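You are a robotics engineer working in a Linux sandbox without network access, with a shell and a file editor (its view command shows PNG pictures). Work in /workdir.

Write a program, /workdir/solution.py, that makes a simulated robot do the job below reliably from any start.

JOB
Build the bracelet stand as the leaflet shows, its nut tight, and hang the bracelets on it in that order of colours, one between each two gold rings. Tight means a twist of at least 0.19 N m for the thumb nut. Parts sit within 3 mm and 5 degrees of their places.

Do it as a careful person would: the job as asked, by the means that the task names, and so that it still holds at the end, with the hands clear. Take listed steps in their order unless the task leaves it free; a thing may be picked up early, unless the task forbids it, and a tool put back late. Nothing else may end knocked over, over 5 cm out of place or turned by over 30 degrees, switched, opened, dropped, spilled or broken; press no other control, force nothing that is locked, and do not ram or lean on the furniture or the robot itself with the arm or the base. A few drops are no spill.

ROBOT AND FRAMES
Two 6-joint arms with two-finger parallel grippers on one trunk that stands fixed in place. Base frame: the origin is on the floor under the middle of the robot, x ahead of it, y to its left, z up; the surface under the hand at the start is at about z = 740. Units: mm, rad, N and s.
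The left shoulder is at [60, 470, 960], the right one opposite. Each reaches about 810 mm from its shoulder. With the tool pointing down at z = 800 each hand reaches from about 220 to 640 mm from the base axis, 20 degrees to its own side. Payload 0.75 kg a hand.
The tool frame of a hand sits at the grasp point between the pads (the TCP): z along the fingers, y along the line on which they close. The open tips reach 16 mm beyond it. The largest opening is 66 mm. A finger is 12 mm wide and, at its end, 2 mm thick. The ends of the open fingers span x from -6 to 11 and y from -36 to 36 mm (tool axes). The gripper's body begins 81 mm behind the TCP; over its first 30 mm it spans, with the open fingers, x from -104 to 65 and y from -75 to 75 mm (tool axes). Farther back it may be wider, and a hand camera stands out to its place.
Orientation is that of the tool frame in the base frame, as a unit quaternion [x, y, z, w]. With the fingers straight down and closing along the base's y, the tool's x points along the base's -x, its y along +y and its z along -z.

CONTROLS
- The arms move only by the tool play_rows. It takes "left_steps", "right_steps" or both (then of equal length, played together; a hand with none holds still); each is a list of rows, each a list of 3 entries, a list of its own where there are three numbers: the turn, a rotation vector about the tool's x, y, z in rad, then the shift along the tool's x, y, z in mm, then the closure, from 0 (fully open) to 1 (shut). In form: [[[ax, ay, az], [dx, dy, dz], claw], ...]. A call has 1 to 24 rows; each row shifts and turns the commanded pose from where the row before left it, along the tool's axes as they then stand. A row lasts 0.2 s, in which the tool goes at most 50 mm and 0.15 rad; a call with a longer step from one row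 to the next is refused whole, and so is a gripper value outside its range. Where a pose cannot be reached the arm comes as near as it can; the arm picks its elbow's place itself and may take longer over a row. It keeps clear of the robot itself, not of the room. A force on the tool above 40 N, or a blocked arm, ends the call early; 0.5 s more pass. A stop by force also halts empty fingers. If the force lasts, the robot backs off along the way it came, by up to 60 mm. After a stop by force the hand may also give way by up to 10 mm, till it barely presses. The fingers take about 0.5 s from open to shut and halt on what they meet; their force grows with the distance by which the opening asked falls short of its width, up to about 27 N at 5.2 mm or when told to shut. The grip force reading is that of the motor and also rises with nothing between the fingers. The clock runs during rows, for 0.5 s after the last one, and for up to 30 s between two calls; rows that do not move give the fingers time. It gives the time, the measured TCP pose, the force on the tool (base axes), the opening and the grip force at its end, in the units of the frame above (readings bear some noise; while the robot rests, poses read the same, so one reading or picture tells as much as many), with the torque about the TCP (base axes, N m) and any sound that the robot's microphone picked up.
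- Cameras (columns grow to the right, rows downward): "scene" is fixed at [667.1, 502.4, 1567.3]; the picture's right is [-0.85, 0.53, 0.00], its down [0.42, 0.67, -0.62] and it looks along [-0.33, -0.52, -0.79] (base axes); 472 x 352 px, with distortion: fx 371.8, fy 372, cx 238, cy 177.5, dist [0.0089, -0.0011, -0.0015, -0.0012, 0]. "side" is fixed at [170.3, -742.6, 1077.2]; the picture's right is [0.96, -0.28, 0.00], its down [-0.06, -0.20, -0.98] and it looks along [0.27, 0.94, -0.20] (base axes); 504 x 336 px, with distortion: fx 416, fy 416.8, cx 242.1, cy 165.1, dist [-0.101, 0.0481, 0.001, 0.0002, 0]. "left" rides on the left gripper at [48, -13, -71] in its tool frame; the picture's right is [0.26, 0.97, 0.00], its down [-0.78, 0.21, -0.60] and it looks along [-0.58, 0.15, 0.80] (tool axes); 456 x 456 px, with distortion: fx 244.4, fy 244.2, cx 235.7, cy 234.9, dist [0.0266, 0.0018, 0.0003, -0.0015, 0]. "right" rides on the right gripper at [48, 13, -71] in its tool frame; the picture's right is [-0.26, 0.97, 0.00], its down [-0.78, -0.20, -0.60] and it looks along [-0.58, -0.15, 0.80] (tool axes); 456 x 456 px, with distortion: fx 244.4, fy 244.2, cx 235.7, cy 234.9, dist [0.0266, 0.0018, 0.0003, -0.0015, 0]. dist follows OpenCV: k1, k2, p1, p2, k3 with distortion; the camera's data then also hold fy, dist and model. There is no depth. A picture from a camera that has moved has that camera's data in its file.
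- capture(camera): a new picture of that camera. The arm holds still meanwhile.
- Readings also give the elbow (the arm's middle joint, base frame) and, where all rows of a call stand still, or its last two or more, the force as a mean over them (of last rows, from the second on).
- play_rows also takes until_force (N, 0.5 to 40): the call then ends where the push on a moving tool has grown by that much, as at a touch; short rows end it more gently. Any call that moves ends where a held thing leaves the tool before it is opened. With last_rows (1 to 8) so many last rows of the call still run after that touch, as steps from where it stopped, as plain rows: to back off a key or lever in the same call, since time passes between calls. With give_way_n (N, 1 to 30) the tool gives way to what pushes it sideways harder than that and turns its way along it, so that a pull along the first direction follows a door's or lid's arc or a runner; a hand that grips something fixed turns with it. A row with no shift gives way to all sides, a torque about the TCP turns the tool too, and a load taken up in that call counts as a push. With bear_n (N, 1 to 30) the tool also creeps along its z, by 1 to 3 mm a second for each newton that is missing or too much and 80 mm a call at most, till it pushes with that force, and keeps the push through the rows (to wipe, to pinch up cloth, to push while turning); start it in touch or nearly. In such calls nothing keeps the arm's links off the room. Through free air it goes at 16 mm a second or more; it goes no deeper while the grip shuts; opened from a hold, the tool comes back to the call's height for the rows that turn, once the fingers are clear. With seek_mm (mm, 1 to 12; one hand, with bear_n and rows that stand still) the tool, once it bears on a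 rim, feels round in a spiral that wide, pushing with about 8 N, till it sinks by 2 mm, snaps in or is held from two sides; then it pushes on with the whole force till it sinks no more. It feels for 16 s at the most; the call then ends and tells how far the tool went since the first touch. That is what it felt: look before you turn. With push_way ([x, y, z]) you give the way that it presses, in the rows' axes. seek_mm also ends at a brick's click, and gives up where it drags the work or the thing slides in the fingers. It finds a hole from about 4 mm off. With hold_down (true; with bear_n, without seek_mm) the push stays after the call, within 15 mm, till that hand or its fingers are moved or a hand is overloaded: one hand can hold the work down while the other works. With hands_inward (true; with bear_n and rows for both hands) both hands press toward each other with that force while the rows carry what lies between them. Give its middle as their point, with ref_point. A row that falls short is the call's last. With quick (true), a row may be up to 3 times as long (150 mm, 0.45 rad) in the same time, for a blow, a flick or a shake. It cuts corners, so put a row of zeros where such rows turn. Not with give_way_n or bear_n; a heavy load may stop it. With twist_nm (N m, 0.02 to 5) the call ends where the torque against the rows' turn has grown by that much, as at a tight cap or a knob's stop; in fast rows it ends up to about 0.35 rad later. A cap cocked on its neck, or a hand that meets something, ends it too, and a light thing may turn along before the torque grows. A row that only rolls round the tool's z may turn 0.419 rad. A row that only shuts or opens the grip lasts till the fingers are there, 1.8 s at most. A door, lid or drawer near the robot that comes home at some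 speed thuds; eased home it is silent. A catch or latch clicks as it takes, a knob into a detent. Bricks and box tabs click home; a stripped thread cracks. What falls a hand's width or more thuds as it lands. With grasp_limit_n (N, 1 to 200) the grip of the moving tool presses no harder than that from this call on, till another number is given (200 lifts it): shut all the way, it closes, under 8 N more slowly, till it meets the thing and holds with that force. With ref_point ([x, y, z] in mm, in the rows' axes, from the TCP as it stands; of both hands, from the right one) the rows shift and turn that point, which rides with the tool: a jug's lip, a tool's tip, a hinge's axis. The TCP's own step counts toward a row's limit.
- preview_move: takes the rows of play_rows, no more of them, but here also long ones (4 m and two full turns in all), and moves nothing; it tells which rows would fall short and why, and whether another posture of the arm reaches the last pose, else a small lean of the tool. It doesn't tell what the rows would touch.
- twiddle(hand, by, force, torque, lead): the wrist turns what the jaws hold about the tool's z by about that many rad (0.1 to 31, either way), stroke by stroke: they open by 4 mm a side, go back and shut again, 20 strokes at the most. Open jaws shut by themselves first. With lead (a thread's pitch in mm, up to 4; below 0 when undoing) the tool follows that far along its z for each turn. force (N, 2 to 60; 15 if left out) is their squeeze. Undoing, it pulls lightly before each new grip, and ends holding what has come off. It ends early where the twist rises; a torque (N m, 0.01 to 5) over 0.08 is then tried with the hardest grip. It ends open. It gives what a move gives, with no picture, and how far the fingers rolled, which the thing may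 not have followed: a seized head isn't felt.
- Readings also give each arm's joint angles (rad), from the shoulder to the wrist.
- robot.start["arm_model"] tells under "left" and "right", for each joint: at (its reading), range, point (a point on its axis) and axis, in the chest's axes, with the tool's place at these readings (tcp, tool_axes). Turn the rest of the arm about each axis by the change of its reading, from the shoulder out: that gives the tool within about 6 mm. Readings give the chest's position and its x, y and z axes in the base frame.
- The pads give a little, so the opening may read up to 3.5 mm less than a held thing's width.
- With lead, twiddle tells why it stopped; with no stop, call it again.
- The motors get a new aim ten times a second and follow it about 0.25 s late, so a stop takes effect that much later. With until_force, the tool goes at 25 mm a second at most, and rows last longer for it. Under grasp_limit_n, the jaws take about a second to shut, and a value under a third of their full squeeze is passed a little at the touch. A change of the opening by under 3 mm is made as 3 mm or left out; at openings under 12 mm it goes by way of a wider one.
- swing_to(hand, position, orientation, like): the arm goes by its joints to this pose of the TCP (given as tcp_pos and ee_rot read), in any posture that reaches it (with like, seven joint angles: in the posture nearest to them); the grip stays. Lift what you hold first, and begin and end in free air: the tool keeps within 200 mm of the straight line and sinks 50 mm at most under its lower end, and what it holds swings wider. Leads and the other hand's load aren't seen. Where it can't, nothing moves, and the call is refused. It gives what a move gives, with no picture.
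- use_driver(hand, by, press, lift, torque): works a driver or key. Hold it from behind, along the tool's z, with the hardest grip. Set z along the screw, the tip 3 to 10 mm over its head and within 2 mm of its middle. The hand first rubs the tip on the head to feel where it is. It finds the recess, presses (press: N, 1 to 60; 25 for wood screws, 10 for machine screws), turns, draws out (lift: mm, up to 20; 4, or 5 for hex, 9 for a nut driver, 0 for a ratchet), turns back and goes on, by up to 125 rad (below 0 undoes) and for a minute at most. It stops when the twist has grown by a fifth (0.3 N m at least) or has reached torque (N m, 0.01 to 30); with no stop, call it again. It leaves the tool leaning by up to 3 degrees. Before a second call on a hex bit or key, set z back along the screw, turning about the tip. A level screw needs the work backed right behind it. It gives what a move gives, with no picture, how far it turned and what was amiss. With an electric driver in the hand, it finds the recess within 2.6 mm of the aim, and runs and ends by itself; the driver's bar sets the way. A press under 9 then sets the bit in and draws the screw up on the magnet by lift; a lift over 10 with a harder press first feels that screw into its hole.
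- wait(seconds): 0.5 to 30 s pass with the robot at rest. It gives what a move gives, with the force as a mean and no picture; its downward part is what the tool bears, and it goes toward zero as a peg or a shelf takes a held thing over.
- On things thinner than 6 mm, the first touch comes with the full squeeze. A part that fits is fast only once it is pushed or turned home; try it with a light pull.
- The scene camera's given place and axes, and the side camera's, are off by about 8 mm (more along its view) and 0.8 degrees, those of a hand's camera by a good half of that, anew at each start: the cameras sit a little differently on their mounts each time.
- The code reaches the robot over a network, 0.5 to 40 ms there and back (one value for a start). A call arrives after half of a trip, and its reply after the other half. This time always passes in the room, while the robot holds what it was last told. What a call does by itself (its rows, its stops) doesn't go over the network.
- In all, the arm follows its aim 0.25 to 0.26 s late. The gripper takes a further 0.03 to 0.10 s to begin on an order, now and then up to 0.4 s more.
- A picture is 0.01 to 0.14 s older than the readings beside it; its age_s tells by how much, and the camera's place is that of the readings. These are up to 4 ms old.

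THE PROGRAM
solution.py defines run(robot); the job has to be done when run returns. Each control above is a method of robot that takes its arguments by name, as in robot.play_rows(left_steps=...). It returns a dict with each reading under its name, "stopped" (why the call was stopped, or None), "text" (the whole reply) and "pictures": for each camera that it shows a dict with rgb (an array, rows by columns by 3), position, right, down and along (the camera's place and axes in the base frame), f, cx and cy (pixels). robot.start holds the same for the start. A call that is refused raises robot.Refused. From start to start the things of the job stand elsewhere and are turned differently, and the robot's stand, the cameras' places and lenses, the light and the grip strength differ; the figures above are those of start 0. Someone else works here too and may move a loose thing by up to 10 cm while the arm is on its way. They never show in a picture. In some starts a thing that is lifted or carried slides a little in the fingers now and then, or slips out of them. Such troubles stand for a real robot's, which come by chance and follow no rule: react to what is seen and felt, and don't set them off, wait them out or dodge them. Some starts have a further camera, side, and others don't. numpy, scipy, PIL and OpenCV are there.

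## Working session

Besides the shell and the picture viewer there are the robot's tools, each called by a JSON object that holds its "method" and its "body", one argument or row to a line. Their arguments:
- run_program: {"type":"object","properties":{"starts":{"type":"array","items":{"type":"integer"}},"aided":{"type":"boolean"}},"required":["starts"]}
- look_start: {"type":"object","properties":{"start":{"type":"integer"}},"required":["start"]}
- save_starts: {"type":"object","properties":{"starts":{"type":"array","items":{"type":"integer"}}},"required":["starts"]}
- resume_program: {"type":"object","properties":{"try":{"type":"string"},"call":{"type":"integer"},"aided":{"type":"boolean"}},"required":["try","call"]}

Start 0 reads:
clock: 0.0
left_tcp_pos: [272.9, 94.2, 1065.8]
left_ee_rot: [0.002, 1.0, 0.008, -0.004]
left_force: [-0.6, -0.3, -0.1]
left_moment: [0.01, 0.03, 0.03]
left_gripper_width: 66.1
left_finger_force: 0.0
left_joint angles: [1.056, 0.269, 0.0, 1.194, 0.0, 1.696, 1.052]
left_elbow: [127.9, 351.0, 1233.0]
right_tcp_pos: [326.7, -132.2, 1008.0]
right_ee_rot: [-0.002, 1.0, -0.007, -0.004]
right_force: [-0.3, 0.6, -0.3]
right_moment: [-0.03, -0.01, 0.01]
right_gripper_width: 66.1
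right_finger_force: 0.1
right_joint angles: [0.902, 0.262, 0.0, 1.4, 0.0, 1.499, 0.897]
right_elbow: [144.1, -363.8, 1233.8]
chest position: [-0.0, 0.1, 960.0]
chest axes: [[1.0, 0.0, 0.0], [0.0, 1.0, 0.0], [0.0, 0.0, 1.0]]
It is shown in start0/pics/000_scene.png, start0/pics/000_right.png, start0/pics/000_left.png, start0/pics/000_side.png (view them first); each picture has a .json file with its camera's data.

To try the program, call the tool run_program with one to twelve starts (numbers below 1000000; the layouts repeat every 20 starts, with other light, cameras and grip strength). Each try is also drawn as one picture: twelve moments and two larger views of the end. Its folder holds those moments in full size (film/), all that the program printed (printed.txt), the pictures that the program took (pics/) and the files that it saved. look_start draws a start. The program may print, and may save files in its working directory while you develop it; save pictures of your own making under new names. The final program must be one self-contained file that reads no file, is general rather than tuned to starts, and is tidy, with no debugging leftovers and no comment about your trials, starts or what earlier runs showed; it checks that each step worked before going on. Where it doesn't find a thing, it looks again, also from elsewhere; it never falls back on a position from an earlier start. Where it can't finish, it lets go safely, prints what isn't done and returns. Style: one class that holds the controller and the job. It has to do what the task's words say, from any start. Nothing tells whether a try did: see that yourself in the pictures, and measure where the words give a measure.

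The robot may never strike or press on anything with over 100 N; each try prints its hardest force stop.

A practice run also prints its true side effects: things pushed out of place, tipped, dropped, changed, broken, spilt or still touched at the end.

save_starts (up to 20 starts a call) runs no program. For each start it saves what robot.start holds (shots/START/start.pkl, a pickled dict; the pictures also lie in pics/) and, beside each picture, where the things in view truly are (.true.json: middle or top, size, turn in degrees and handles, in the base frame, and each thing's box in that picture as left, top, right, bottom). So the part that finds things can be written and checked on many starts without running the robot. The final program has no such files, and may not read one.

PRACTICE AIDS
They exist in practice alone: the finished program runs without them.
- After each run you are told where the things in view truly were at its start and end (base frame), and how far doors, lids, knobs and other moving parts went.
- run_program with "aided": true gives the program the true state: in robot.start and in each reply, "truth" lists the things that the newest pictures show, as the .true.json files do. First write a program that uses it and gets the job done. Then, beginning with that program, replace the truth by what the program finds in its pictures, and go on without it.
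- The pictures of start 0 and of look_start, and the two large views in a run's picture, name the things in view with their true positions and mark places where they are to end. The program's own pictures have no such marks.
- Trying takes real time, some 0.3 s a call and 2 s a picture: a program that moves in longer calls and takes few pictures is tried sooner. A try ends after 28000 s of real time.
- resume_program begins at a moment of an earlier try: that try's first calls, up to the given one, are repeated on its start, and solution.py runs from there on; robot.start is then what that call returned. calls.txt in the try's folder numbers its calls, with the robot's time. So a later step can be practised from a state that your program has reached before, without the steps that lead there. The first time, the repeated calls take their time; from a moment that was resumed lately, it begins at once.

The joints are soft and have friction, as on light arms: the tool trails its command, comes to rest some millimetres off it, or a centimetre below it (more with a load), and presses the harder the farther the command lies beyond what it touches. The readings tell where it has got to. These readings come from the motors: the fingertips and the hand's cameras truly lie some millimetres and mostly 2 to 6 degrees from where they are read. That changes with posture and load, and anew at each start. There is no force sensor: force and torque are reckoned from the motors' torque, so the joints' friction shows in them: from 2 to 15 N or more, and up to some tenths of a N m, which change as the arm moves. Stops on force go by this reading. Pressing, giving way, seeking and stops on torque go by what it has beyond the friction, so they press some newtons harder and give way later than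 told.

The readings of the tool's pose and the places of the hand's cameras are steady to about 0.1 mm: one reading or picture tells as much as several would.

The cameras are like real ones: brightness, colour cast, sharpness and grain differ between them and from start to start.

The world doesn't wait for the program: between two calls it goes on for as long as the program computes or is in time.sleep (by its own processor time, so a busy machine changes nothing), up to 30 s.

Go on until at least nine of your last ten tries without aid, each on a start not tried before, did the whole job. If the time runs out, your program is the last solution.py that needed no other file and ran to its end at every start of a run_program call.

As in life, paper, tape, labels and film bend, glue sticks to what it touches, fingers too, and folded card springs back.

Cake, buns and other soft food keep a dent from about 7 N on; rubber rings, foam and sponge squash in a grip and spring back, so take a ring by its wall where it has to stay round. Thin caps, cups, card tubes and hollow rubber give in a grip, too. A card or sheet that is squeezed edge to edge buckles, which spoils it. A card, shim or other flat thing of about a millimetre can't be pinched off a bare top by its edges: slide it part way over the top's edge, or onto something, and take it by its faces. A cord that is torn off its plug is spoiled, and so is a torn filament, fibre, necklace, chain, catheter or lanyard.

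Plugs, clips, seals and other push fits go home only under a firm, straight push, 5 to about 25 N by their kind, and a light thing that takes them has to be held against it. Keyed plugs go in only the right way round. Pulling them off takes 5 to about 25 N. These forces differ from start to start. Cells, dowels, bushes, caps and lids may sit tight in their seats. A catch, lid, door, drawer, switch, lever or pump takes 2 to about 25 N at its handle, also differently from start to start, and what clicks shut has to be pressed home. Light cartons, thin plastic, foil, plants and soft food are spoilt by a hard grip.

```bash
cd /workdir; ls -laR . | head -50; for f in start0/pics/*.json; do echo $f; cat $f; echo; done; nproc; free -g; python3 -V
```

```text
.:
total 16
drwxr-xr-x  4 agent agent 4096 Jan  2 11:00 .
drwxr-xr-x 22 root  root  4096 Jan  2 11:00 ..
drwxr-xr-x  2 agent agent 4096 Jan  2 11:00 pics
drwxr-xr-x  3 agent agent 4096 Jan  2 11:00 start0

./pics:
total 8
drwxr-xr-x 2 agent agent 4096 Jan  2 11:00 .
drwxr-xr-x 4 agent agent 4096 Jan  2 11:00 ..

./start0:
total 12
drwxr-xr-x 3 agent agent 4096 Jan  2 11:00 .
drwxr-xr-x 4 agent agent 4096 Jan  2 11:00 ..
drwxr-xr-x 2 agent agent 4096 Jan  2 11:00 pics

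./start0/pics:
total 1128
drwxr-xr-x 2 agent agent   4096 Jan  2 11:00 .
drwxr-xr-x 3 agent agent   4096 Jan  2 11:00 ..
-rw-r--r-- 1 agent agent    273 Jan  1  1970 000_left.json
-rw-r--r-- 1 agent agent 277643 Jan  1  1970 000_left.png
-rw-r--r-- 1 agent agent    276 Jan  1  1970 000_right.json
-rw-r--r-- 1 agent agent 313052 Jan  1  1970 000_right.png
-rw-r--r-- 1 agent agent    275 Jan  1  1970 000_scene.json
-rw-r--r-- 1 agent agent 288852 Jan  1  1970 000_scene.png
-rw-r--r-- 1 agent agent    272 Jan  1  1970 000_side.json
-rw-r--r-- 1 agent agent 244409 Jan  1  1970 000_side.png
start0/pics/000_left.json
{"position": [226.0, 80.0, 1136.8], "right": [-0.2526, 0.9674, 0.0158], "down": [0.7813, 0.1942, 0.5931], "along": [0.5708, 0.1621, -0.8049], "f": 244.4, "cx": 235.7, "cy": 234.9, "fy": 244.2, "dist": [0.0266, 0.0018, 0.0003, -0.0015, 0], "model": "radial", "age_s": 0.018}
start0/pics/000_right.json
{"position": [278.5, -118.6, 1079.5], "right": [0.2526, 0.9674, -0.0174], "down": [0.782, -0.1934, 0.5925], "along": [0.5698, -0.1633, -0.8053], "f": 244.4, "cx": 235.7, "cy": 234.9, "fy": 244.2, "dist": [0.0266, 0.0018, 0.0003, -0.0015, 0], "model": "radial", "age_s": 0.032}
start0/pics/000_scene.json
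{"position": [667.1, 502.4, 1567.3], "right": [-0.8459, 0.5333, 0.0], "down": [0.4201, 0.6664, -0.6159], "along": [-0.3285, -0.521, -0.7878], "f": 371.8, "cx": 238.0, "cy": 177.5, "fy": 372.0, "dist": [0.0089, -0.0011, -0.0015, -0.0012, 0], "model": "radial", "age_s": 0.027}
start0/pics/000_side.json
{"position": [170.3, -742.6, 1077.2], "right": [0.9615, -0.275, 0.0], "down": [-0.0562, -0.1967, -0.9789], "along": [0.2691, 0.9411, -0.2046], "f": 416.0, "cx": 242.1, "cy": 165.1, "fy": 416.8, "dist": [-0.101, 0.0481, 0.001, 0.0002, 0], "model": "radial", "age_s": 0.016}
2
               total        used        free      shared  buff/cache   available
Mem:               3           0           3           0           0           3
Swap:              0           0           0
Python 3.13.15
```

View /workdir/start0/pics/000_scene.png

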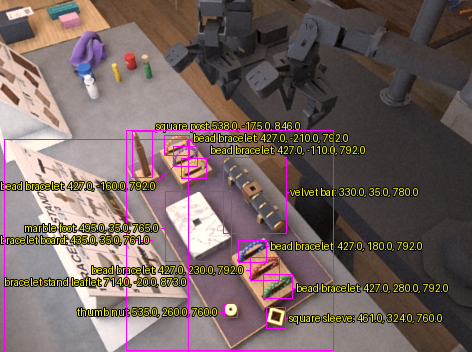

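View /workdir/start0/pics/000_right.png

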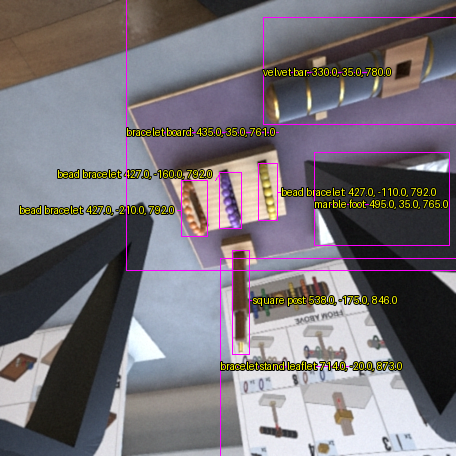

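View /workdir/start0/pics/000_left.png

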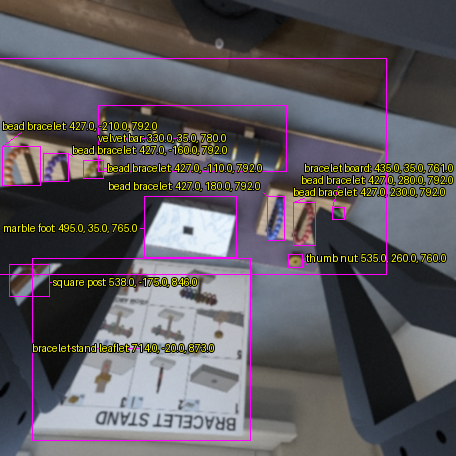

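View /workdir/start0/pics/000_side.png

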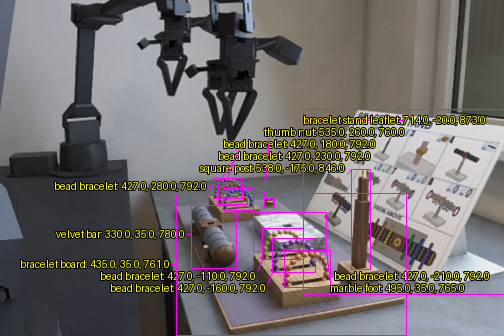

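{"method": "save_starts", "body": {
  "starts": [0,1,2,3,4,5,6,7,8,9,10,11,12,13,14,15,16,17,18,19]
}}

```text
shots/0: start.pkl, pics/000_scene.true.json, pics/000_right.true.json, pics/000_left.true.json, pics/000_side.true.json
shots/1: start.pkl, pics/000_scene.true.json, pics/000_right.true.json, pics/000_left.true.json, pics/000_side.true.json
shots/2: start.pkl, pics/000_scene.true.json, pics/000_right.true.json, pics/000_left.true.json, pics/000_side.true.json
shots/3: start.pkl, pics/000_scene.true.json, pics/000_right.true.json, pics/000_left.true.json, pics/000_side.true.json
shots/4: start.pkl, pics/000_scene.true.json, pics/000_right.true.json, pics/000_left.true.json, pics/000_side.true.json
shots/5: start.pkl, pics/000_scene.true.json, pics/000_right.true.json, pics/000_left.true.json, pics/000_side.true.json
shots/6: start.pkl, pics/000_scene.true.json, pics/000_right.true.json, pics/000_left.true.json, pics/000_side.true.json
shots/7: start.pkl, pics/000_scene.true.json, pics/000_right.true.json, pics/000_left.true.json, pics/000_side.true.json
shots/8: start.pkl, pics/000_scene.true.json, pics/000_right.true.json, pics/000_left.true.json, pics/000_side.true.json
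shots/9: start.pkl, pics/000_scene.true.json, pics/000_right.true.json, pics/000_left.true.json, pics/000_side.true.json
shots/10: start.pkl, pics/000_scene.true.json, pics/000_right.true.json, pics/000_left.true.json, pics/000_side.true.json
shots/11: start.pkl, pics/000_scene.true.json, pics/000_right.true.json, pics/000_left.true.json, pics/000_side.true.json
shots/12: start.pkl, pics/000_scene.true.json, pics/000_right.true.json, pics/000_left.true.json, pics/000_side.true.json
shots/13: start.pkl, pics/000_scene.true.json, pics/000_right.true.json, pics/000_left.true.json, pics/000_side.true.json
shots/14: start.pkl, pics/000_scene.true.json, pics/000_right.true.json, pics/000_left.true.json, pics/000_side.true.json
shots/15: start.pkl, pics/000_scene.true.json, pics/000_right.true.json, pics/000_left.true.json, pics/000_side.true.json
shots/16: start.pkl, pics/000_scene.true.json, pics/000_right.true.json, pics/000_left.true.json, pics/000_side.true.json
shots/17: start.pkl, pics/000_scene.true.json, pics/000_right.true.json, pics/000_left.true.json, pics/000_side.true.json
shots/18: start.pkl, pics/000_scene.true.json, pics/000_right.true.json, pics/000_left.true.json, pics/000_side.true.json
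shots/19: start.pkl, pics/000_scene.true.json, pics/000_right.true.json, pics/000_left.true.json, pics/000_side.true.json
```

```bash
cd /workdir; ls shots/0/pics; cat shots/0/pics/000_scene.true.json; echo; python3 -c "
import pickle
d=pickle.load(open('shots/0/start.pkl','rb'))
for k,v in d.items():
    if k=='pictures':
        for c,p in v.items(): print(c,{a:(b if a!='rgb' else b.shape) for a,b in p.items()})
    else: print(k,':',v)
"; pip list 2>/dev/null
```

```text
000_left.json
000_left.png
000_left.true.json
000_right.json
000_right.png
000_right.true.json
000_scene.json
000_scene.png
000_scene.true.json
000_side.json
000_side.png
000_side.true.json
{"time_s": 0.0, "things": [{"name": "square post", "centre": [538.0, -175.0, 846.0], "size": [18.0, 18.0, 185.0], "yaw": -90.0, "tilt": 0, "foot_top_z": [754.0, 939.0], "box": [132, 131, 152, 177]}, {"name": "square sleeve", "centre": [461.0, 324.0, 760.0], "size": [32.0, 32.0, 16.0], "yaw": 131.0, "tilt": 0, "foot_top_z": [752.0, 768.0], "box": [266, 307, 285, 328]}, {"name": "velvet bar", "centre": [330.0, 35.0, 780.0], "size": [260.0, 40.0, 40.0], "yaw": -90.0, "tilt": 0, "foot_top_z": [760.0, 800.0], "box": [223, 157, 286, 233]}, {"name": "bead bracelet", "centre": [427.0, 230.0, 792.0], "size": [75.0, 75.0, 10.0], "yaw": -171.0, "tilt": 90, "foot_top_z": [754.0, 829.0], "box": [250, 257, 279, 280]}, {"name": "bead bracelet", "centre": [427.0, -210.0, 792.0], "size": [75.0, 75.0, 10.0], "yaw": -171.0, "tilt": 90, "foot_top_z": [754.0, 829.0], "box": [164, 135, 189, 155]}, {"name": "bead bracelet", "centre": [427.0, -110.0, 792.0], "size": [75.0, 75.0, 10.0], "yaw": -171.0, "tilt": 90, "foot_top_z": [754.0, 829.0], "box": [181, 158, 206, 178]}, {"name": "bead bracelet", "centre": [427.0, 280.0, 792.0], "size":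 [75.0, 75.0, 10.0], "yaw": -171.0, "tilt": 90, "foot_top_z": [754.0, 829.0], "box": [263, 274, 292, 298]}, {"name": "bead bracelet", "centre": [427.0, 180.0, 792.0], "size": [75.0, 75.0, 10.0], "yaw": -171.0, "tilt": 90, "foot_top_z": [754.0, 829.0], "box": [238, 240, 266, 262]}, {"name": "bead bracelet", "centre": [427.0, -160.0, 792.0], "size": [75.0, 75.0, 10.0], "yaw": -171.0, "tilt": 90, "foot_top_z": [754.0, 829.0], "box": [173, 146, 197, 166]}, {"name": "thumb nut", "centre": [535.0, 260.0, 760.0], "size": [27.0, 26.0, 16.0], "yaw": 90.0, "tilt": 0, "foot_top_z": [752.0, 768.0], "box": [224, 303, 237, 317]}, {"name": "bracelet board", "centre": [435.0, 35.0, 761.0], "size": [580.0, 280.0, 42.0], "yaw": -90.0, "tilt": 0, "foot_top_z": [740.0, 782.0], "box": [126, 130, 333, 350]}, {"name": "marble foot", "centre": [495.0, 35.0, 765.0], "size": [160.0, 100.0, 26.0], "yaw": -90.0, "tilt": 0, "foot_top_z": [752.0, 778.0], "box": [165, 191, 231, 261]}, {"name": "bracelet stand leaflet", "centre": [714.0, -20.0, 873.0], "size": [420.0, 193.0, 265.0], "yaw": -85.0, "tilt": 0, "foot_top_z": [740.0, 1005.0], "box": [4, 139, 188, 355]}]}
stopped : None
text : clock: 0.0
left_tcp_pos: [272.9, 94.2, 1065.8]
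left_ee_rot: [0.002, 1.0, 0.008, -0.004]
left_force: [-0.6, -0.3, -0.1]
left_moment: [0.01, 0.03, 0.03]
left_gripper_width: 66.1
left_finger_force: 0.0
left_joint angles: [1.056, 0.269, 0.0, 1.194, 0.0, 1.696, 1.052]
left_elbow: [127.9, 351.0, 1233.0]
right_tcp_pos: [326.7, -132.2, 1008.0]
right_ee_rot: [-0.002, 1.0, -0.007, -0.004]
right_force: [-0.3, 0.6, -0.3]
right_moment: [-0.03, -0.01, 0.01]
right_gripper_width: 66.1
right_finger_force: 0.1
right_joint angles: [0.902, 0.262, 0.0, 1.4, 0.0, 1.499, 0.897]
right_elbow: [144.1, -363.8, 1233.8]
chest position: [-0.0, 0.1, 960.0]
chest axes: [[1.0, 0.0, 0.0], [0.0, 1.0, 0.0], [0.0, 0.0, 1.0]]
clock : 0.0
left_tcp_pos : [272.9, 94.2, 1065.8]
left_ee_rot : [0.002, 1.0, 0.008, -0.004]
left_force : [-0.6, -0.3, -0.1]
left_moment : [0.01, 0.03, 0.03]
left_gripper_width : 66.1
left_finger_force : 0.0
left_joint angles : [1.056, 0.269, 0.0, 1.194, 0.0, 1.696, 1.052]
left_elbow : [127.9, 351.0, 1233.0]
right_tcp_pos : [326.7, -132.2, 1008.0]
right_ee_rot : [-0.002, 1.0, -0.007, -0.004]
right_force : [-0.3, 0.6, -0.3]
right_moment : [-0.03, -0.01, 0.01]
right_gripper_width : 66.1
right_finger_force : 0.1
right_joint angles : [0.902, 0.262, 0.0, 1.4, 0.0, 1.499, 0.897]
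right_elbow : [144.1, -363.8, 1233.8]
chest position : [-0.0, 0.1, 960.0]
chest axes : [[1.0, 0.0, 0.0], [0.0, 1.0, 0.0], [0.0, 0.0, 1.0]]
scene {'position': array([ 667.1,  502.4, 1567.3]), 'right': array([-0.8459,  0.5333,  0.    ]), 'down': array([ 0.4201,  0.6664, -0.6159]), 'along': array([-0.3285, -0.521 , -0.7878]), 'f': 371.8, 'cx': 238.0, 'cy': 177.5, 'fy': 372.0, 'dist': array([ 0.0089, -0.0011, -0.0015, -0.0012,  0.    ]), 'model': 'radial', 'age_s': 0.027, 'rgb': (352, 472, 3)}
right {'position': array([ 278.5, -118.6, 1079.5]), 'right': array([ 0.2526,  0.9674, -0.0174]), 'down': array([ 0.782 , -0.1934,  0.5925]), 'along': array([ 0.5698, -0.1633, -0.8053]), 'f': 244.4, 'cx': 235.7, 'cy': 234.9, 'fy': 244.2, 'dist': array([ 0.0266,  0.0018,  0.0003, -0.0015,  0.    ]), 'model': 'radial', 'age_s': 0.032, 'rgb': (456, 456, 3)}
left {'position': array([ 226. ,   80. , 1136.8]), 'right': array([-0.2526,  0.9674,  0.0158]), 'down': array([0.7813, 0.1942, 0.5931]), 'along': array([ 0.5708,  0.1621, -0.8049]), 'f': 244.4, 'cx': 235.7, 'cy': 234.9, 'fy': 244.2, 'dist': array([ 0.0266,  0.0018,  0.0003, -0.0015,  0.    ]), 'model': 'radial', 'age_s': 0.018, 'rgb': (456, 456, 3)}
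side {'position': array([ 170.3, -742.6, 1077.2]), 'right': array([ 0.9615, -0.275 ,  0.    ]), 'down': array([-0.0562, -0.1967, -0.9789]), 'along': array([ 0.2691,  0.9411, -0.2046]), 'f': 416.0, 'cx': 242.1, 'cy': 165.1, 'fy': 416.8, 'dist': array([-0.101 ,  0.0481,  0.001 ,  0.0002,  0.    ]), 'model': 'radial', 'age_s': 0.016, 'rgb': (336, 504, 3)}
arm_model : {'left': {'at': [1.0554, 0.26948, 0.0, 1.19328, 0.00052, 1.69698, 1.05156], 'range': [[-3.05433, 3.05433], [-1.81514, 1.22173], [0.0, 0.0], [0.03491, 3.10669], [-3.05433, 3.05433], [-1.8326, 2.19911], [-3.05433, 3.05433]], 'point': [[60.0, 470.0, -48.1], [60.0, 470.0, 0.0], [60.0, 470.0, 0.0], [127.7, 350.5, 273.3], [225.7, 177.5, 294.9], [274.7, 91.0, 305.6], [273.7, 92.7, 200.9]], 'axis': [[0.0, 0.0, -1.0], [0.8701, 0.4929, 0.0], [0.0, 0.0, 0.0], [0.8701, 0.4929, 0.0], [-0.49, 0.865, -0.1078], [0.8701, 0.4928, -0.0004], [0.0093, -0.0156, 0.9998]], 'slides': [False, False, False, False, False, False, False], 'tcp': [272.9, 94.1, 105.9], 'tool_axes': [[-1.0, 0.003, 0.0086], [0.0031, 0.9999, 0.0156], [-0.0085, 0.0156, -0.9998]]}, 'right': {'at': [0.90268, 0.26093, 0.0, 1.39888, -0.0007, 1.49906, 0.8978], 'range': [[-3.05433, 3.05433], [-1.81514, 1.22173], [0.0, 0.0], [0.03491, 3.10669], [-3.05433, 3.05433], [-1.8326, 2.19911], [-3.05433, 3.05433]], 'point': [[60.0, -470.0, -48.0], [60.0, -470.0, 0.0], [60.0, -470.0, 0.0], [143.6, -364.1, 274.5], [267.0, -207.7, 256.7], [328.7, -129.5, 247.8], [327.6, -131.0, 143.1]], 'axis': [[0.0, 0.0, 1.0], [-0.785, 0.6195, 0.0], [0.0, 0.0, 0.0], [-0.785, 0.6195, 0.0], [0.6171, 0.7819, -0.089], [-0.785, 0.6195, -0.0006], [-0.0103, -0.0141, -0.9998]], 'slides': [False, False, False, False, False, False, False], 'tcp': [326.7, -132.3, 48.1], 'tool_axes': [[-0.9999, -0.0041, 0.0096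], [-0.0042, 0.9999, -0.014], [-0.0095, -0.0141, -0.9999]]}}
```

```bash
cd /workdir; python3 -c "
import json,glob,pickle
for s in range(20):
    T={}
    th=[]
    for c in ['scene','left','right','side']:
        try: d=json.load(open(f'shots/{s}/pics/000_{c}.true.json'))
        except: continue
        for t in d['things']:
            k=(t['name'],tuple(t['centre']))
            if k not in T: T[k]=t
    d=pickle.load(open(f'shots/{s}/start.pkl','rb'))
    print('---',s, d['left_tcp_pos'],d['right_tcp_pos'],d['chest position'], list(d['pictures'].keys()), d['pictures']['scene']['position'], d['pictures']['scene']['f'], d['pictures']['left']['f'],d['pictures']['left']['rgb'].shape, d['pictures']['scene']['rgb'].shape)
    for k in sorted(T):
        t=T[k]
        print('   ',t['name'],t['centre'],t['size'],t['yaw'],t['tilt'],t['foot_top_z'])
" > all_true.txt; head -150 all_true.txt; python3 -c "import cv2,scipy,numpy,PIL;print(cv2.__version__,scipy.__version__,numpy.__version__,PIL.__version__)"; python3 -c "import matplotlib" ; which gcc g++ cc; python3 -c "import mujoco"
```

```text
--- 0 [272.9, 94.2, 1065.8] [326.7, -132.2, 1008.0] [-0.0, 0.1, 960.0] ['scene', 'right', 'left', 'side'] [ 667.1  502.4 1567.3] 371.8 244.4 (456, 456, 3) (352, 472, 3)
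    bead bracelet [427.0, -210.0, 792.0] [75.0, 75.0, 10.0] -171.0 90 [754.0, 829.0]
    bead bracelet [427.0, -160.0, 792.0] [75.0, 75.0, 10.0] -171.0 90 [754.0, 829.0]
    bead bracelet [427.0, -110.0, 792.0] [75.0, 75.0, 10.0] -171.0 90 [754.0, 829.0]
    bead bracelet [427.0, 180.0, 792.0] [75.0, 75.0, 10.0] -171.0 90 [754.0, 829.0]
    bead bracelet [427.0, 230.0, 792.0] [75.0, 75.0, 10.0] -171.0 90 [754.0, 829.0]
    bead bracelet [427.0, 280.0, 792.0] [75.0, 75.0, 10.0] -171.0 90 [754.0, 829.0]
    bracelet board [435.0, 35.0, 761.0] [580.0, 280.0, 42.0] -90.0 0 [740.0, 782.0]
    bracelet stand leaflet [714.0, -20.0, 873.0] [420.0, 193.0, 265.0] -85.0 0 [740.0, 1005.0]
    marble foot [495.0, 35.0, 765.0] [160.0, 100.0, 26.0] -90.0 0 [752.0, 778.0]
    square post [538.0, -175.0, 846.0] [18.0, 18.0, 185.0] -90.0 0 [754.0, 939.0]
    square sleeve [461.0, 324.0, 760.0] [32.0, 32.0, 16.0] 131.0 0 [752.0, 768.0]
    thumb nut [535.0, 260.0, 760.0] [27.0, 26.0, 16.0] 90.0 0 [752.0, 768.0]
    velvet bar [330.0, 35.0, 780.0] [260.0, 40.0, 40.0] -90.0 0 [760.0, 800.0]
--- 1 [279.2, 71.9, 1048.6] [328.7, -127.1, 1047.9] [-0.1, 0.0, 959.9] ['scene', 'right', 'left', 'side'] [ 378.  -484.  1555.4] 409.3 244.4 (456, 456, 3) (352, 472, 3)
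    bead bracelet [527.0, -210.0, 792.0] [75.0, 75.0, 10.0] -178.0 90 [754.0, 829.0]
    bead bracelet [527.0, -160.0, 792.0] [75.0, 75.0, 10.0] -178.0 90 [754.0, 829.0]
    bead bracelet [527.0, -110.0, 792.0] [75.0, 75.0, 10.0] -178.0 90 [754.0, 829.0]
    bead bracelet [527.0, 180.0, 792.0] [75.0, 75.0, 10.0] -178.0 90 [754.0, 829.0]
    bead bracelet [527.0, 230.0, 792.0] [75.0, 75.0, 10.0] -178.0 90 [754.0, 829.0]
    bead bracelet [527.0, 280.0, 792.0] [75.0, 75.0, 10.0] -178.0 90 [754.0, 829.0]
    bracelet board [535.0, 35.0, 761.0] [580.0, 280.0, 42.0] -90.0 0 [740.0, 782.0]
    marble foot [595.0, 35.0, 765.0] [160.0, 100.0, 26.0] -90.0 0 [752.0, 778.0]
    square post [638.0, -175.0, 846.0] [18.0, 18.0, 185.0] -90.0 0 [754.0, 939.0]
    square sleeve [370.0, 42.0, 748.0] [32.0, 32.0, 16.0] 132.0 0 [740.0, 756.0]
    thumb nut [631.0, 245.0, 760.0] [27.0, 26.0, 16.0] -30.0 0 [752.0, 768.0]
    velvet bar [430.0, 35.0, 780.0] [260.0, 40.0, 40.0] -90.0 0 [760.0, 800.0]
--- 2 [335.5, 107.1, 999.2] [298.8, -188.2, 1101.3] [0.1, 0.0, 959.9] ['scene', 'right', 'left', 'side'] [ 894.6  116.8 1591.4] 439.3 244.4 (456, 456, 3) (352, 472, 3)
    bead bracelet [427.0, -210.0, 792.0] [75.0, 75.0, 10.0] -173.0 90 [754.0, 829.0]
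    bead bracelet [427.0, -160.0, 792.0] [75.0, 75.0, 10.0] -173.0 90 [754.0, 829.0]
    bead bracelet [427.0, -110.0, 792.0] [75.0, 75.0, 10.0] -173.0 90 [754.0, 829.0]
    bead bracelet [427.0, 180.0, 792.0] [75.0, 75.0, 10.0] -173.0 90 [754.0, 829.0]
    bead bracelet [427.0, 230.0, 792.0] [75.0, 75.0, 10.0] -173.0 90 [754.0, 829.0]
    bead bracelet [427.0, 280.0, 792.0] [75.0, 75.0, 10.0] -173.0 90 [754.0, 829.0]
    bracelet board [435.0, 35.0, 761.0] [580.0, 280.0, 42.0] -90.0 0 [740.0, 782.0]
    bracelet stand leaflet [721.0, -33.0, 873.0] [420.0, 193.0, 265.0] -82.0 0 [740.0, 1005.0]
    marble foot [495.0, 35.0, 765.0] [160.0, 100.0, 26.0] -90.0 0 [752.0, 778.0]
    square post [538.0, -175.0, 846.0] [18.0, 18.0, 185.0] -90.0 0 [754.0, 939.0]
    square sleeve [390.0, 336.0, 756.0] [32.0, 32.0, 16.0] -38.0 22 [740.0, 772.0]
    thumb nut [550.0, 249.0, 760.0] [27.0, 26.0, 16.0] 124.0 0 [752.0, 768.0]
    velvet bar [330.0, 35.0, 780.0] [260.0, 40.0, 40.0] -90.0 0 [760.0, 800.0]
--- 3 [336.8, 105.1, 1017.9] [309.9, -168.9, 1060.1] [0.1, 0.1, 959.9] ['scene', 'right', 'left', 'side'] [ 822.  -305.3 1546.2] 376.8 244.4 (456, 456, 3) (352, 472, 3)
    bead bracelet [427.0, -210.0, 792.0] [75.0, 75.0, 10.0] -172.0 90 [754.0, 829.0]
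    bead bracelet [427.0, -160.0, 792.0] [75.0, 75.0, 10.0] -172.0 90 [754.0, 829.0]
    bead bracelet [427.0, -110.0, 792.0] [75.0, 75.0, 10.0] -172.0 90 [754.0, 829.0]
    bead bracelet [427.0, 180.0, 792.0] [75.0, 75.0, 10.0] -172.0 90 [754.0, 829.0]
    bead bracelet [427.0, 230.0, 792.0] [75.0, 75.0, 10.0] -172.0 90 [754.0, 829.0]
    bead bracelet [427.0, 280.0, 792.0] [75.0, 75.0, 10.0] -172.0 90 [754.0, 829.0]
    bracelet board [435.0, 35.0, 761.0] [580.0, 280.0, 42.0] -90.0 0 [740.0, 782.0]
    bracelet stand leaflet [712.0, -48.0, 873.0] [420.0, 193.0, 265.0] -84.0 0 [740.0, 1005.0]
    marble foot [495.0, 35.0, 765.0] [160.0, 100.0, 26.0] -90.0 0 [752.0, 778.0]
    square post [538.0, -175.0, 846.0] [18.0, 18.0, 185.0] -90.0 0 [754.0, 939.0]
    square sleeve [521.0, 312.0, 760.0] [32.0, 32.0, 16.0] 178.0 0 [752.0, 768.0]
    thumb nut [535.0, 260.0, 760.0] [27.0, 26.0, 16.0] 90.0 0 [752.0, 768.0]
    velvet bar [330.0, 35.0, 780.0] [260.0, 40.0, 40.0] -90.0 0 [760.0, 800.0]
--- 4 [340.8, 89.4, 970.2] [421.6, -267.9, 1025.2] [0.2, 0.1, 959.9] ['scene', 'right', 'left', 'side'] [-147.8 -356.2 1474.8] 445.0 244.4 (456, 456, 3) (352, 472, 3)
    bead bracelet [427.0, -210.0, 792.0] [75.0, 75.0, 10.0] -178.0 90 [754.0, 829.0]
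    bead bracelet [427.0, -160.0, 792.0] [75.0, 75.0, 10.0] -178.0 90 [754.0, 829.0]
    bead bracelet [427.0, -110.0, 792.0] [75.0, 75.0, 10.0] -178.0 90 [754.0, 829.0]
    bead bracelet [427.0, 180.0, 792.0] [75.0, 75.0, 10.0] -178.0 90 [754.0, 829.0]
    bead bracelet [427.0, 230.0, 792.0] [75.0, 75.0, 10.0] -178.0 90 [754.0, 829.0]
    bead bracelet [427.0, 280.0, 792.0] [75.0, 75.0, 10.0] -178.0 90 [754.0, 829.0]
    bracelet board [435.0, 35.0, 761.0] [580.0, 280.0, 42.0] -90.0 0 [740.0, 782.0]
    bracelet stand leaflet [733.0, 8.0, 873.0] [420.0, 193.0, 265.0] -101.0 0 [740.0, 1005.0]
    marble foot [495.0, 35.0, 765.0] [160.0, 100.0, 26.0] -90.0 0 [752.0, 778.0]
    polish bottle [545.0, -610.0, 781.0] [30.0, 30.0, 82.0] -90.0 0 [740.0, 822.0]
    square post [538.0, -175.0, 846.0] [18.0, 18.0, 185.0] -90.0 0 [754.0, 939.0]
    square sleeve [600.0, 329.0, 748.0] [32.0, 32.0, 16.0] -50.0 0 [740.0, 756.0]
    thumb nut [527.0, 241.0, 760.0] [27.0, 26.0, 16.0] -166.0 0 [752.0, 768.0]
    velvet bar [330.0, 35.0, 780.0] [260.0, 40.0, 40.0] -90.0 0 [760.0, 800.0]
--- 5 [331.8, 120.5, 1048.8] [359.7, -211.0, 1041.0] [0.0, -0.1, 960.0] ['scene', 'right', 'left', 'side'] [ 920.3 -308.1 1497.9] 362.0 244.4 (456, 456, 3) (352, 472, 3)
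    bead bracelet [527.0, -210.0, 792.0] [75.0, 75.0, 10.0] -178.0 90 [754.0, 829.0]
    bead bracelet [527.0, -160.0, 792.0] [75.0, 75.0, 10.0] -178.0 90 [754.0, 829.0]
    bead bracelet [527.0, -110.0, 792.0] [75.0, 75.0, 10.0] -178.0 90 [754.0, 829.0]
    bead bracelet [527.0, 180.0, 792.0] [75.0, 75.0, 10.0] -178.0 90 [754.0, 829.0]
    bead bracelet [527.0, 230.0, 792.0] [75.0, 75.0, 10.0] -178.0 90 [754.0, 829.0]
    bead bracelet [527.0, 280.0, 792.0] [75.0, 75.0, 10.0] -178.0 90 [754.0, 829.0]
    bracelet board [535.0, 35.0, 761.0] [580.0, 280.0, 42.0] -90.0 0 [740.0, 782.0]
    marble foot [595.0, 35.0, 765.0] [160.0, 100.0, 26.0] -90.0 0 [752.0, 778.0]
    square post [638.0, -175.0, 846.0] [18.0, 18.0, 185.0] -90.0 0 [754.0, 939.0]
    square sleeve [564.0, 356.0, 748.0] [32.0, 32.0, 16.0] 64.0 0 [740.0, 756.0]
    thumb nut [635.0, 260.0, 760.0] [27.0, 26.0, 16.0] 90.0 0 [752.0, 768.0]
    velvet bar [430.0, 35.0, 780.0] [260.0, 40.0, 40.0] -90.0 0 [760.0, 800.0]
--- 6 [327.5, 132.3, 1001.7] [317.4, -154.3, 1055.8] [0.1, 0.1, 960.0] ['scene', 'right', 'left', 'side'] [ 865.  -357.  1337.7] 418.8 244.4 (456, 456, 3) (352, 472, 3)
    bead bracelet [427.0, -160.0, 792.0] [75.0, 75.0, 10.0] 179.0 90 [754.0, 829.0]
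    bead bracelet [427.0, -110.0, 792.0] [75.0, 75.0, 10.0] 179.0 90 [754.0, 829.0]
    bead bracelet [427.0, -60.0, 792.0] [75.0, 75.0, 10.0] 179.0 90 [754.0, 829.0]
    bead bracelet [427.0, 230.0, 792.0] [75.0, 75.0, 10.0] 179.0 90 [754.0, 829.0]
    bead bracelet [427.0, 280.0, 792.0] [75.0, 75.0, 10.0] 179.0 90 [754.0, 829.0]
    bead bracelet [427.0, 330.0, 792.0] [75.0, 75.0, 10.0] 179.0 90 [754.0, 829.0]
    bracelet board [435.0, 85.0, 761.0] [580.0, 280.0, 42.0] -90.0 0 [740.0, 782.0]
    bracelet stand leaflet [719.0, 97.0, 873.0] [420.0, 193.0, 265.0] -90.0 0 [740.0, 1005.0]
    marble foot [495.0, 85.0, 765.0] [160.0, 100.0, 26.0] -90.0 0 [752.0, 778.0]
    square post [538.0, -125.0, 846.0] [18.0, 18.0, 185.0] -90.0 0 [754.0, 939.0]
    square sleeve [586.0, -31.0, 755.0] [32.0, 32.0, 16.0] -93.0 31 [740.0, 770.0]
    thumb nut [535.0, 310.0, 760.0] [27.0, 26.0, 16.0] 90.0 0 [752.0, 768.0]
    velvet bar [330.0, 85.0, 780.0] [260.0, 40.0, 40.0] -90.0 0 [760.0, 800.0]
--- 7 [409.6, 236.6, 991.9] [337.8, -100.2, 1044.5] [-0.0, -0.1, 959.9] ['scene', 'right', 'left', 'side'] [ 899.  -381.3 1370.2] 431.4 244.4 (456, 456, 3) (352, 472, 3)
    bead bracelet [477.0, -160.0, 792.0] [75.0, 75.0, 10.0] -173.0 90 [754.0, 829.0]
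    bead bracelet [477.0, -110.0, 792.0] [75.0, 75.0, 10.0] -173.0 90 [754.0, 829.0]
    bead bracelet [477.0, -60.0, 792.0] [75.0, 75.0, 10.0] -173.0 90 [754.0, 829.0]
    bead bracelet [477.0, 230.0, 792.0] [75.0, 75.0, 10.0] -173.0 90 [754.0, 829.0]
    bead bracelet [477.0, 280.0, 792.0] [75.0, 75.0, 10.0] -173.0 90 [754.0, 829.0]
    bead bracelet [477.0, 330.0, 792.0] [75.0, 75.0, 10.0] -173.0 90 [754.0, 829.0]
    bracelet board [485.0, 85.0, 761.0] [580.0, 280.0, 42.0] -90.0 0 [740.0, 782.0]
    bracelet stand leaflet [774.0, 140.0, 873.0] [420.0, 193.0, 265.0] -91.0 0 [740.0, 1005.0]
    marble foot [545.0, 85.0, 765.0] [160.0, 100.0, 26.0] -90.0 0 [752.0, 778.0]
    square post [588.0, -125.0, 846.0] [18.0, 18.0, 185.0] -90.0 0 [754.0, 939.0]
    square sleeve [634.0, 311.0, 756.0] [32.0, 32.0, 16.0] -90.0 35 [740.0, 771.0]
    thumb nut [578.0, 330.0, 760.0] [27.0, 26.0, 16.0] 36.0 0 [752.0, 768.0]
    velvet bar [380.0, 85.0, 780.0] [260.0, 40.0, 40.0] -90.0 0 [760.0, 800.0]
--- 8 [334.3, 111.5, 1034.8] [397.2, -202.7, 992.4] [0.2, 0.1, 960.1] ['scene', 'right', 'left', 'side'] [-141.1 -426.5 1352.8] 468.7 244.4 (456, 456, 3) (352, 472, 3)
    bead bracelet [427.0, -210.0, 792.0] [75.0, 75.0, 10.0] -174.0 90 [754.0, 829.0]
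    bead bracelet [427.0, -160.0, 792.0] [75.0, 75.0, 10.0] -174.0 90 [754.0, 829.0]
    bead bracelet [427.0, -110.0, 792.0] [75.0, 75.0, 10.0] -174.0 90 [754.0, 829.0]
    bead bracelet [427.0, 180.0, 792.0] [75.0, 75.0, 10.0] -174.0 90 [754.0, 829.0]
    bead bracelet [427.0, 230.0, 792.0] [75.0, 75.0, 10.0] -174.0 90 [754.0, 829.0]
    bead bracelet [427.0, 280.0, 792.0] [75.0, 75.0, 10.0] -174.0 90 [754.0, 829.0]
    bracelet board [435.0, 35.0, 761.0] [580.0, 280.0, 42.0] -90.0 0 [740.0, 782.0]
    bracelet stand leaflet [731.0, 43.0, 873.0] [420.0, 193.0, 265.0] -95.0 0 [740.0, 1005.0]
    marble foot [495.0, 35.0, 765.0] [160.0, 100.0, 26.0] -90.0 0 [752.0, 778.0]
    square post [538.0, -175.0, 846.0] [18.0, 18.0, 185.0] -90.0 0 [754.0, 939.0]
    square sleeve [576.0, 343.0, 754.0] [32.0, 32.0, 16.0] 151.0 23 [740.0, 767.0]
    thumb nut [535.0, 260.0, 760.0] [27.0, 26.0, 16.0] 90.0 0 [752.0, 768.0]
    velvet bar [330.0, 35.0, 780.0] [260.0, 40.0, 40.0] -90.0 0 [760.0, 800.0]
--- 9 [380.5, 169.0, 970.3] [260.9, -123.5, 1079.5] [0.1, -0.1, 959.9] ['scene', 'right', 'left', 'side'] [ 168.9 -582.  1362.4] 468.7 244.4 (456, 456, 3) (352, 472, 3)
    bead bracelet [477.0, -210.0, 792.0] [75.0, 75.0, 10.0] -175.0 90 [754.0, 829.0]
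    bead bracelet [477.0, -160.0, 792.0] [75.0, 75.0, 10.0] -175.0 90 [754.0, 829.0]
    bead bracelet [477.0, -110.0, 792.0] [75.0, 75.0, 10.0] -175.0 90 [754.0, 829.0]
    bead bracelet [477.0, 180.0, 792.0] [75.0, 75.0, 10.0] -175.0 90 [754.0, 829.0]
    bead bracelet [477.0, 230.0, 792.0] [75.0, 75.0, 10.0] -175.0 90 [754.0, 829.0]
    bead bracelet [477.0, 280.0, 792.0] [75.0, 75.0, 10.0] -175.0 90 [754.0, 829.0]
    bracelet board [485.0, 35.0, 761.0] [580.0, 280.0, 42.0] -90.0 0 [740.0, 782.0]
    bracelet stand leaflet [771.0, 33.0, 873.0] [420.0, 193.0, 265.0] -93.0 0 [740.0, 1005.0]
    marble foot [545.0, 35.0, 765.0] [160.0, 100.0, 26.0] -90.0 0 [752.0, 778.0]
    square post [588.0, -175.0, 846.0] [18.0, 18.0, 185.0] -90.0 0 [754.0, 939.0]
    square sleeve [463.0, 138.0, 760.0] [32.0, 32.0, 16.0] 78.0 0 [752.0, 768.0]
    thumb nut [572.0, 267.0, 760.0] [27.0, 26.0, 16.0] -85.0 0 [752.0, 768.0]
    velvet bar [380.0, 35.0, 780.0] [260.0, 40.0, 40.0] -90.0 0 [760.0, 800.0]
--- 10 [341.1, 86.9, 995.4] [326.2, -133.9, 1030.4] [0.0, 0.2, 960.0] ['scene', 'right', 'left', 'side'] [-148.3 -384.3 1368.2] 466.6 244.4 (456, 456, 3) (352, 472, 3)
    bead bracelet [427.0, -210.0, 792.0] [75.0, 75.0, 10.0] -91.0 90 [754.0, 829.0]
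    bead bracelet [427.0, -160.0, 792.0] [75.0, 75.0, 10.0] -91.0 90 [754.0, 829.0]
    bead bracelet [427.0, -110.0, 792.0] [75.0, 75.0, 10.0] -91.0 90 [754.0, 829.0]
    bead bracelet [427.0, 180.0, 792.0] [75.0, 75.0, 10.0] -90.0 90 [754.0, 829.0]
    bead bracelet [427.0, 230.0, 792.0] [75.0, 75.0, 10.0] -90.0 90 [754.0, 829.0]
    bead bracelet [427.0, 280.0, 792.0] [75.0, 75.0, 10.0] -90.0 90 [754.0, 829.0]
    bracelet board [435.0, 35.0, 761.0] [580.0, 280.0, 42.0] -90.0 0 [740.0, 782.0]
    bracelet stand leaflet [732.0, 46.0, 873.0] [420.0, 193.0, 265.0] -99.0 0 [740.0, 1005.0]
    marble foot [495.0, 35.0, 765.0] [160.0, 100.0, 26.0] -90.0 0 [752.0, 778.0]
    square post [538.0, -175.0, 846.0] [18.0, 18.0, 185.0] -90.0 0 [754.0, 939.0]
4.12.0 1.16.1 2.3.5 12.3.0Traceback (most recent call last):
  File "<string>", line 1, in <module>
    import matplotlib
ModuleNotFoundError: No module named 'matplotlib'
which: no gcc in (/usr/local/sbin:/usr/local/bin:/usr/sbin:/usr/bin:/sbin:/bin)
which: no g++ in (/usr/local/sbin:/usr/local/bin:/usr/sbin:/usr/bin:/sbin:/bin)
which: no cc in (/usr/local/sbin:/usr/local/bin:/usr/sbin:/usr/bin:/sbin:/bin)
```

{"method": "look_start", "body": {
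  "start": 1
}}

```text
clock: 0.0
left_tcp_pos: [279.2, 71.9, 1048.6]
left_ee_rot: [0.002, 1.0, 0.007, -0.004]
left_force: [0.1, -0.2, -0.7]
left_moment: [-0.02, -0.03, 0.0]
left_gripper_width: 66.0
left_finger_force: 0.1
left_joint angles: [1.066, 0.351, 0.0, 1.129, 0.002, 1.677, 1.063]
left_elbow: [137.0, 331.0, 1221.1]
right_tcp_pos: [328.7, -127.1, 1047.9]
right_ee_rot: [-0.003, 1.0, -0.006, -0.005]
right_force: [-0.1, 0.6, -1.0]
right_moment: [-0.01, -0.01, -0.02]
right_gripper_width: 66.0
right_finger_force: 0.0
right_joint angles: [0.906, 0.278, 0.0, 1.241, 0.002, 1.641, 0.899]
right_elbow: [146.2, -359.9, 1231.8]
chest position: [-0.1, 0.0, 959.9]
chest axes: [[1.0, 0.0004, 0.0], [-0.0004, 1.0, 0.0], [0.0, 0.0, 1.0]]
pictures: runs/002_start1/pics/000_scene.png, runs/002_start1/pics/000_right.png, runs/002_start1/pics/000_left.png, runs/002_start1/pics/000_side.png
```

```bash
cd /workdir; python3 - <<'E'
import json,glob,pickle
for s in range(20):
    T={}
    for c in ['scene','left','right','side']:
        try: d=json.load(open(f'shots/{s}/pics/000_{c}.true.json'))
        except: continue
        for t in d['things']:
            k=(t['name'],tuple(t['centre']))
            if k not in T: T[k]=t
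    d=pickle.load(open(f'shots/{s}/start.pkl','rb'))
    g=lambda n:[t for k,t in T.items() if k[0]==n]
    f=lambda n:' '.join(f"{[int(x) for x in t['centre']]}y{int(t['yaw'])}t{t['tilt']}" for t in g(n))
    print(s,'board',f('bracelet board'),'leaf',f('bracelet stand leaflet'),'nut',f('thumb nut'),'sleeve',f('square sleeve'),'post',f('square post'), 'nb',len(g('bead bracelet')), set(k[0] for k in T)-{'bracelet board','bracelet stand leaflet','thumb nut','square sleeve','square post','bead bracelet','marble foot','velvet bar'}, set((k[0],tuple(t['size'])) for k,t in T.items())-{('bead bracelet',(75,75,10)),('bracelet board',(580,280,42)),('bracelet stand leaflet',(420,193,265)),('marble foot',(160,100,26)),('square post',(18,18,185)),('square sleeve',(32,32,16)),('thumb nut',(27,26,16)),('velvet bar',(260,40,40))})
E
python3 - <<'E'
from PIL import Image
import os
os.makedirs('/workdir/v',exist_ok=True)
for cam in ['scene','side','left','right']:
    ims=[Image.open(f'/workdir/shots/{s}/pics/000_{cam}.png') for s in range(20)]
    w,h=max(i.size[0] for i in ims),max(i.size[1] for i in ims)
    for part in range(2):
        M=Image.new('RGB',(w*4,h*3))
        for i,im in enumerate(ims[part*10:part*10+10]): M.paste(im,((i%4)*w,(i//4)*h))
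        M.save(f'/workdir/v/m_{cam}{part}.png')
E
```

```text
0 board [435, 35, 761]y-90t0 leaf [714, -20, 873]y-85t0 nut [535, 260, 760]y90t0 sleeve [461, 324, 760]y131t0 post [538, -175, 846]y-90t0 nb 6 set() set()
1 board [535, 35, 761]y-90t0 leaf  nut [631, 245, 760]y-30t0 sleeve [370, 42, 748]y132t0 post [638, -175, 846]y-90t0 nb 6 set() set()
2 board [435, 35, 761]y-90t0 leaf [721, -33, 873]y-82t0 nut [550, 249, 760]y124t0 sleeve [390, 336, 756]y-38t22 post [538, -175, 846]y-90t0 nb 6 set() set()
3 board [435, 35, 761]y-90t0 leaf [712, -48, 873]y-84t0 nut [535, 260, 760]y90t0 sleeve [521, 312, 760]y178t0 post [538, -175, 846]y-90t0 nb 6 set() set()
4 board [435, 35, 761]y-90t0 leaf [733, 8, 873]y-101t0 nut [527, 241, 760]y-166t0 sleeve [600, 329, 748]y-50t0 post [538, -175, 846]y-90t0 nb 6 {'polish bottle'} {('polish bottle', (30.0, 30.0, 82.0))}
5 board [535, 35, 761]y-90t0 leaf  nut [635, 260, 760]y90t0 sleeve [564, 356, 748]y64t0 post [638, -175, 846]y-90t0 nb 6 set() set()
6 board [435, 85, 761]y-90t0 leaf [719, 97, 873]y-90t0 nut [535, 310, 760]y90t0 sleeve [586, -31, 755]y-93t31 post [538, -125, 846]y-90t0 nb 6 set() set()
7 board [485, 85, 761]y-90t0 leaf [774, 140, 873]y-91t0 nut [578, 330, 760]y36t0 sleeve [634, 311, 756]y-90t35 post [588, -125, 846]y-90t0 nb 6 set() set()
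8 board [435, 35, 761]y-90t0 leaf [731, 43, 873]y-95t0 nut [535, 260, 760]y90t0 sleeve [576, 343, 754]y151t23 post [538, -175, 846]y-90t0 nb 6 set() set()
9 board [485, 35, 761]y-90t0 leaf [771, 33, 873]y-93t0 nut [572, 267, 760]y-85t0 sleeve [463, 138, 760]y78t0 post [588, -175, 846]y-90t0 nb 6 set() set()
10 board [435, 35, 761]y-90t0 leaf [732, 46, 873]y-99t0 nut [543, 244, 760]y48t0 sleeve [523, -130, 760]y-167t0 post [538, -175, 846]y-90t0 nb 6 set() set()
11 board [435, 35, 761]y-90t0 leaf [732, 117, 873]y-84t0 nut [546, 260, 760]y-81t0 sleeve [427, 324, 760]y-13t0 post [538, -175, 846]y-90t0 nb 6 set() set()
12 board [435, 35, 761]y-90t0 leaf [731, 85, 873]y-98t0 nut [520, 263, 760]y146t0 sleeve [304, 223, 760]y-95t0 post [538, -175, 846]y-90t0 nb 6 set() set()
13 board [435, 35, 761]y-90t0 leaf  nut [535, 260, 760]y90t0 sleeve [514, 320, 760]y-81t0 post [538, -175, 846]y-90t0 nb 6 set() set()
14 board [435, 35, 761]y-90t0 leaf  nut [535, 260, 760]y90t0 sleeve [583, 50, 757]y-139t26 post [538, -175, 846]y-90t0 nb 6 set() set()
15 board [435, 35, 761]y-90t0 leaf [732, 100, 873]y-88t0 nut [535, 260, 760]y90t0 sleeve [573, 333, 755]y-19t28 post [538, -175, 846]y-90t0 nb 6 set() set()
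16 board [535, 35, 761]y-90t0 leaf  nut [635, 260, 760]y90t0 sleeve [371, 32, 748]y61t0 post [638, -175, 846]y-90t0 nb 6 {'oil vial'} {('oil vial', (17.0, 17.0, 68.0))}
17 board [435, 35, 761]y-90t0 leaf  nut [554, 276, 760]y72t0 sleeve [477, 345, 748]y176t0 post [538, -175, 846]y-90t0 nb 6 set() set()
18 board [435, 85, 761]y-90t0 leaf [723, 102, 873]y-98t0 nut [535, 310, 760]y90t0 sleeve [533, 256, 760]y-105t0 post [538, -125, 846]y-90t0 nb 6 set() set()
19 board [435, 35, 761]y-90t0 leaf [728, -47, 873]y-84t0 nut [518, 278, 760]y-109t0 sleeve [509, 350, 748]y143t0 post [538, -175, 846]y-90t0 nb 6 set() set()
```

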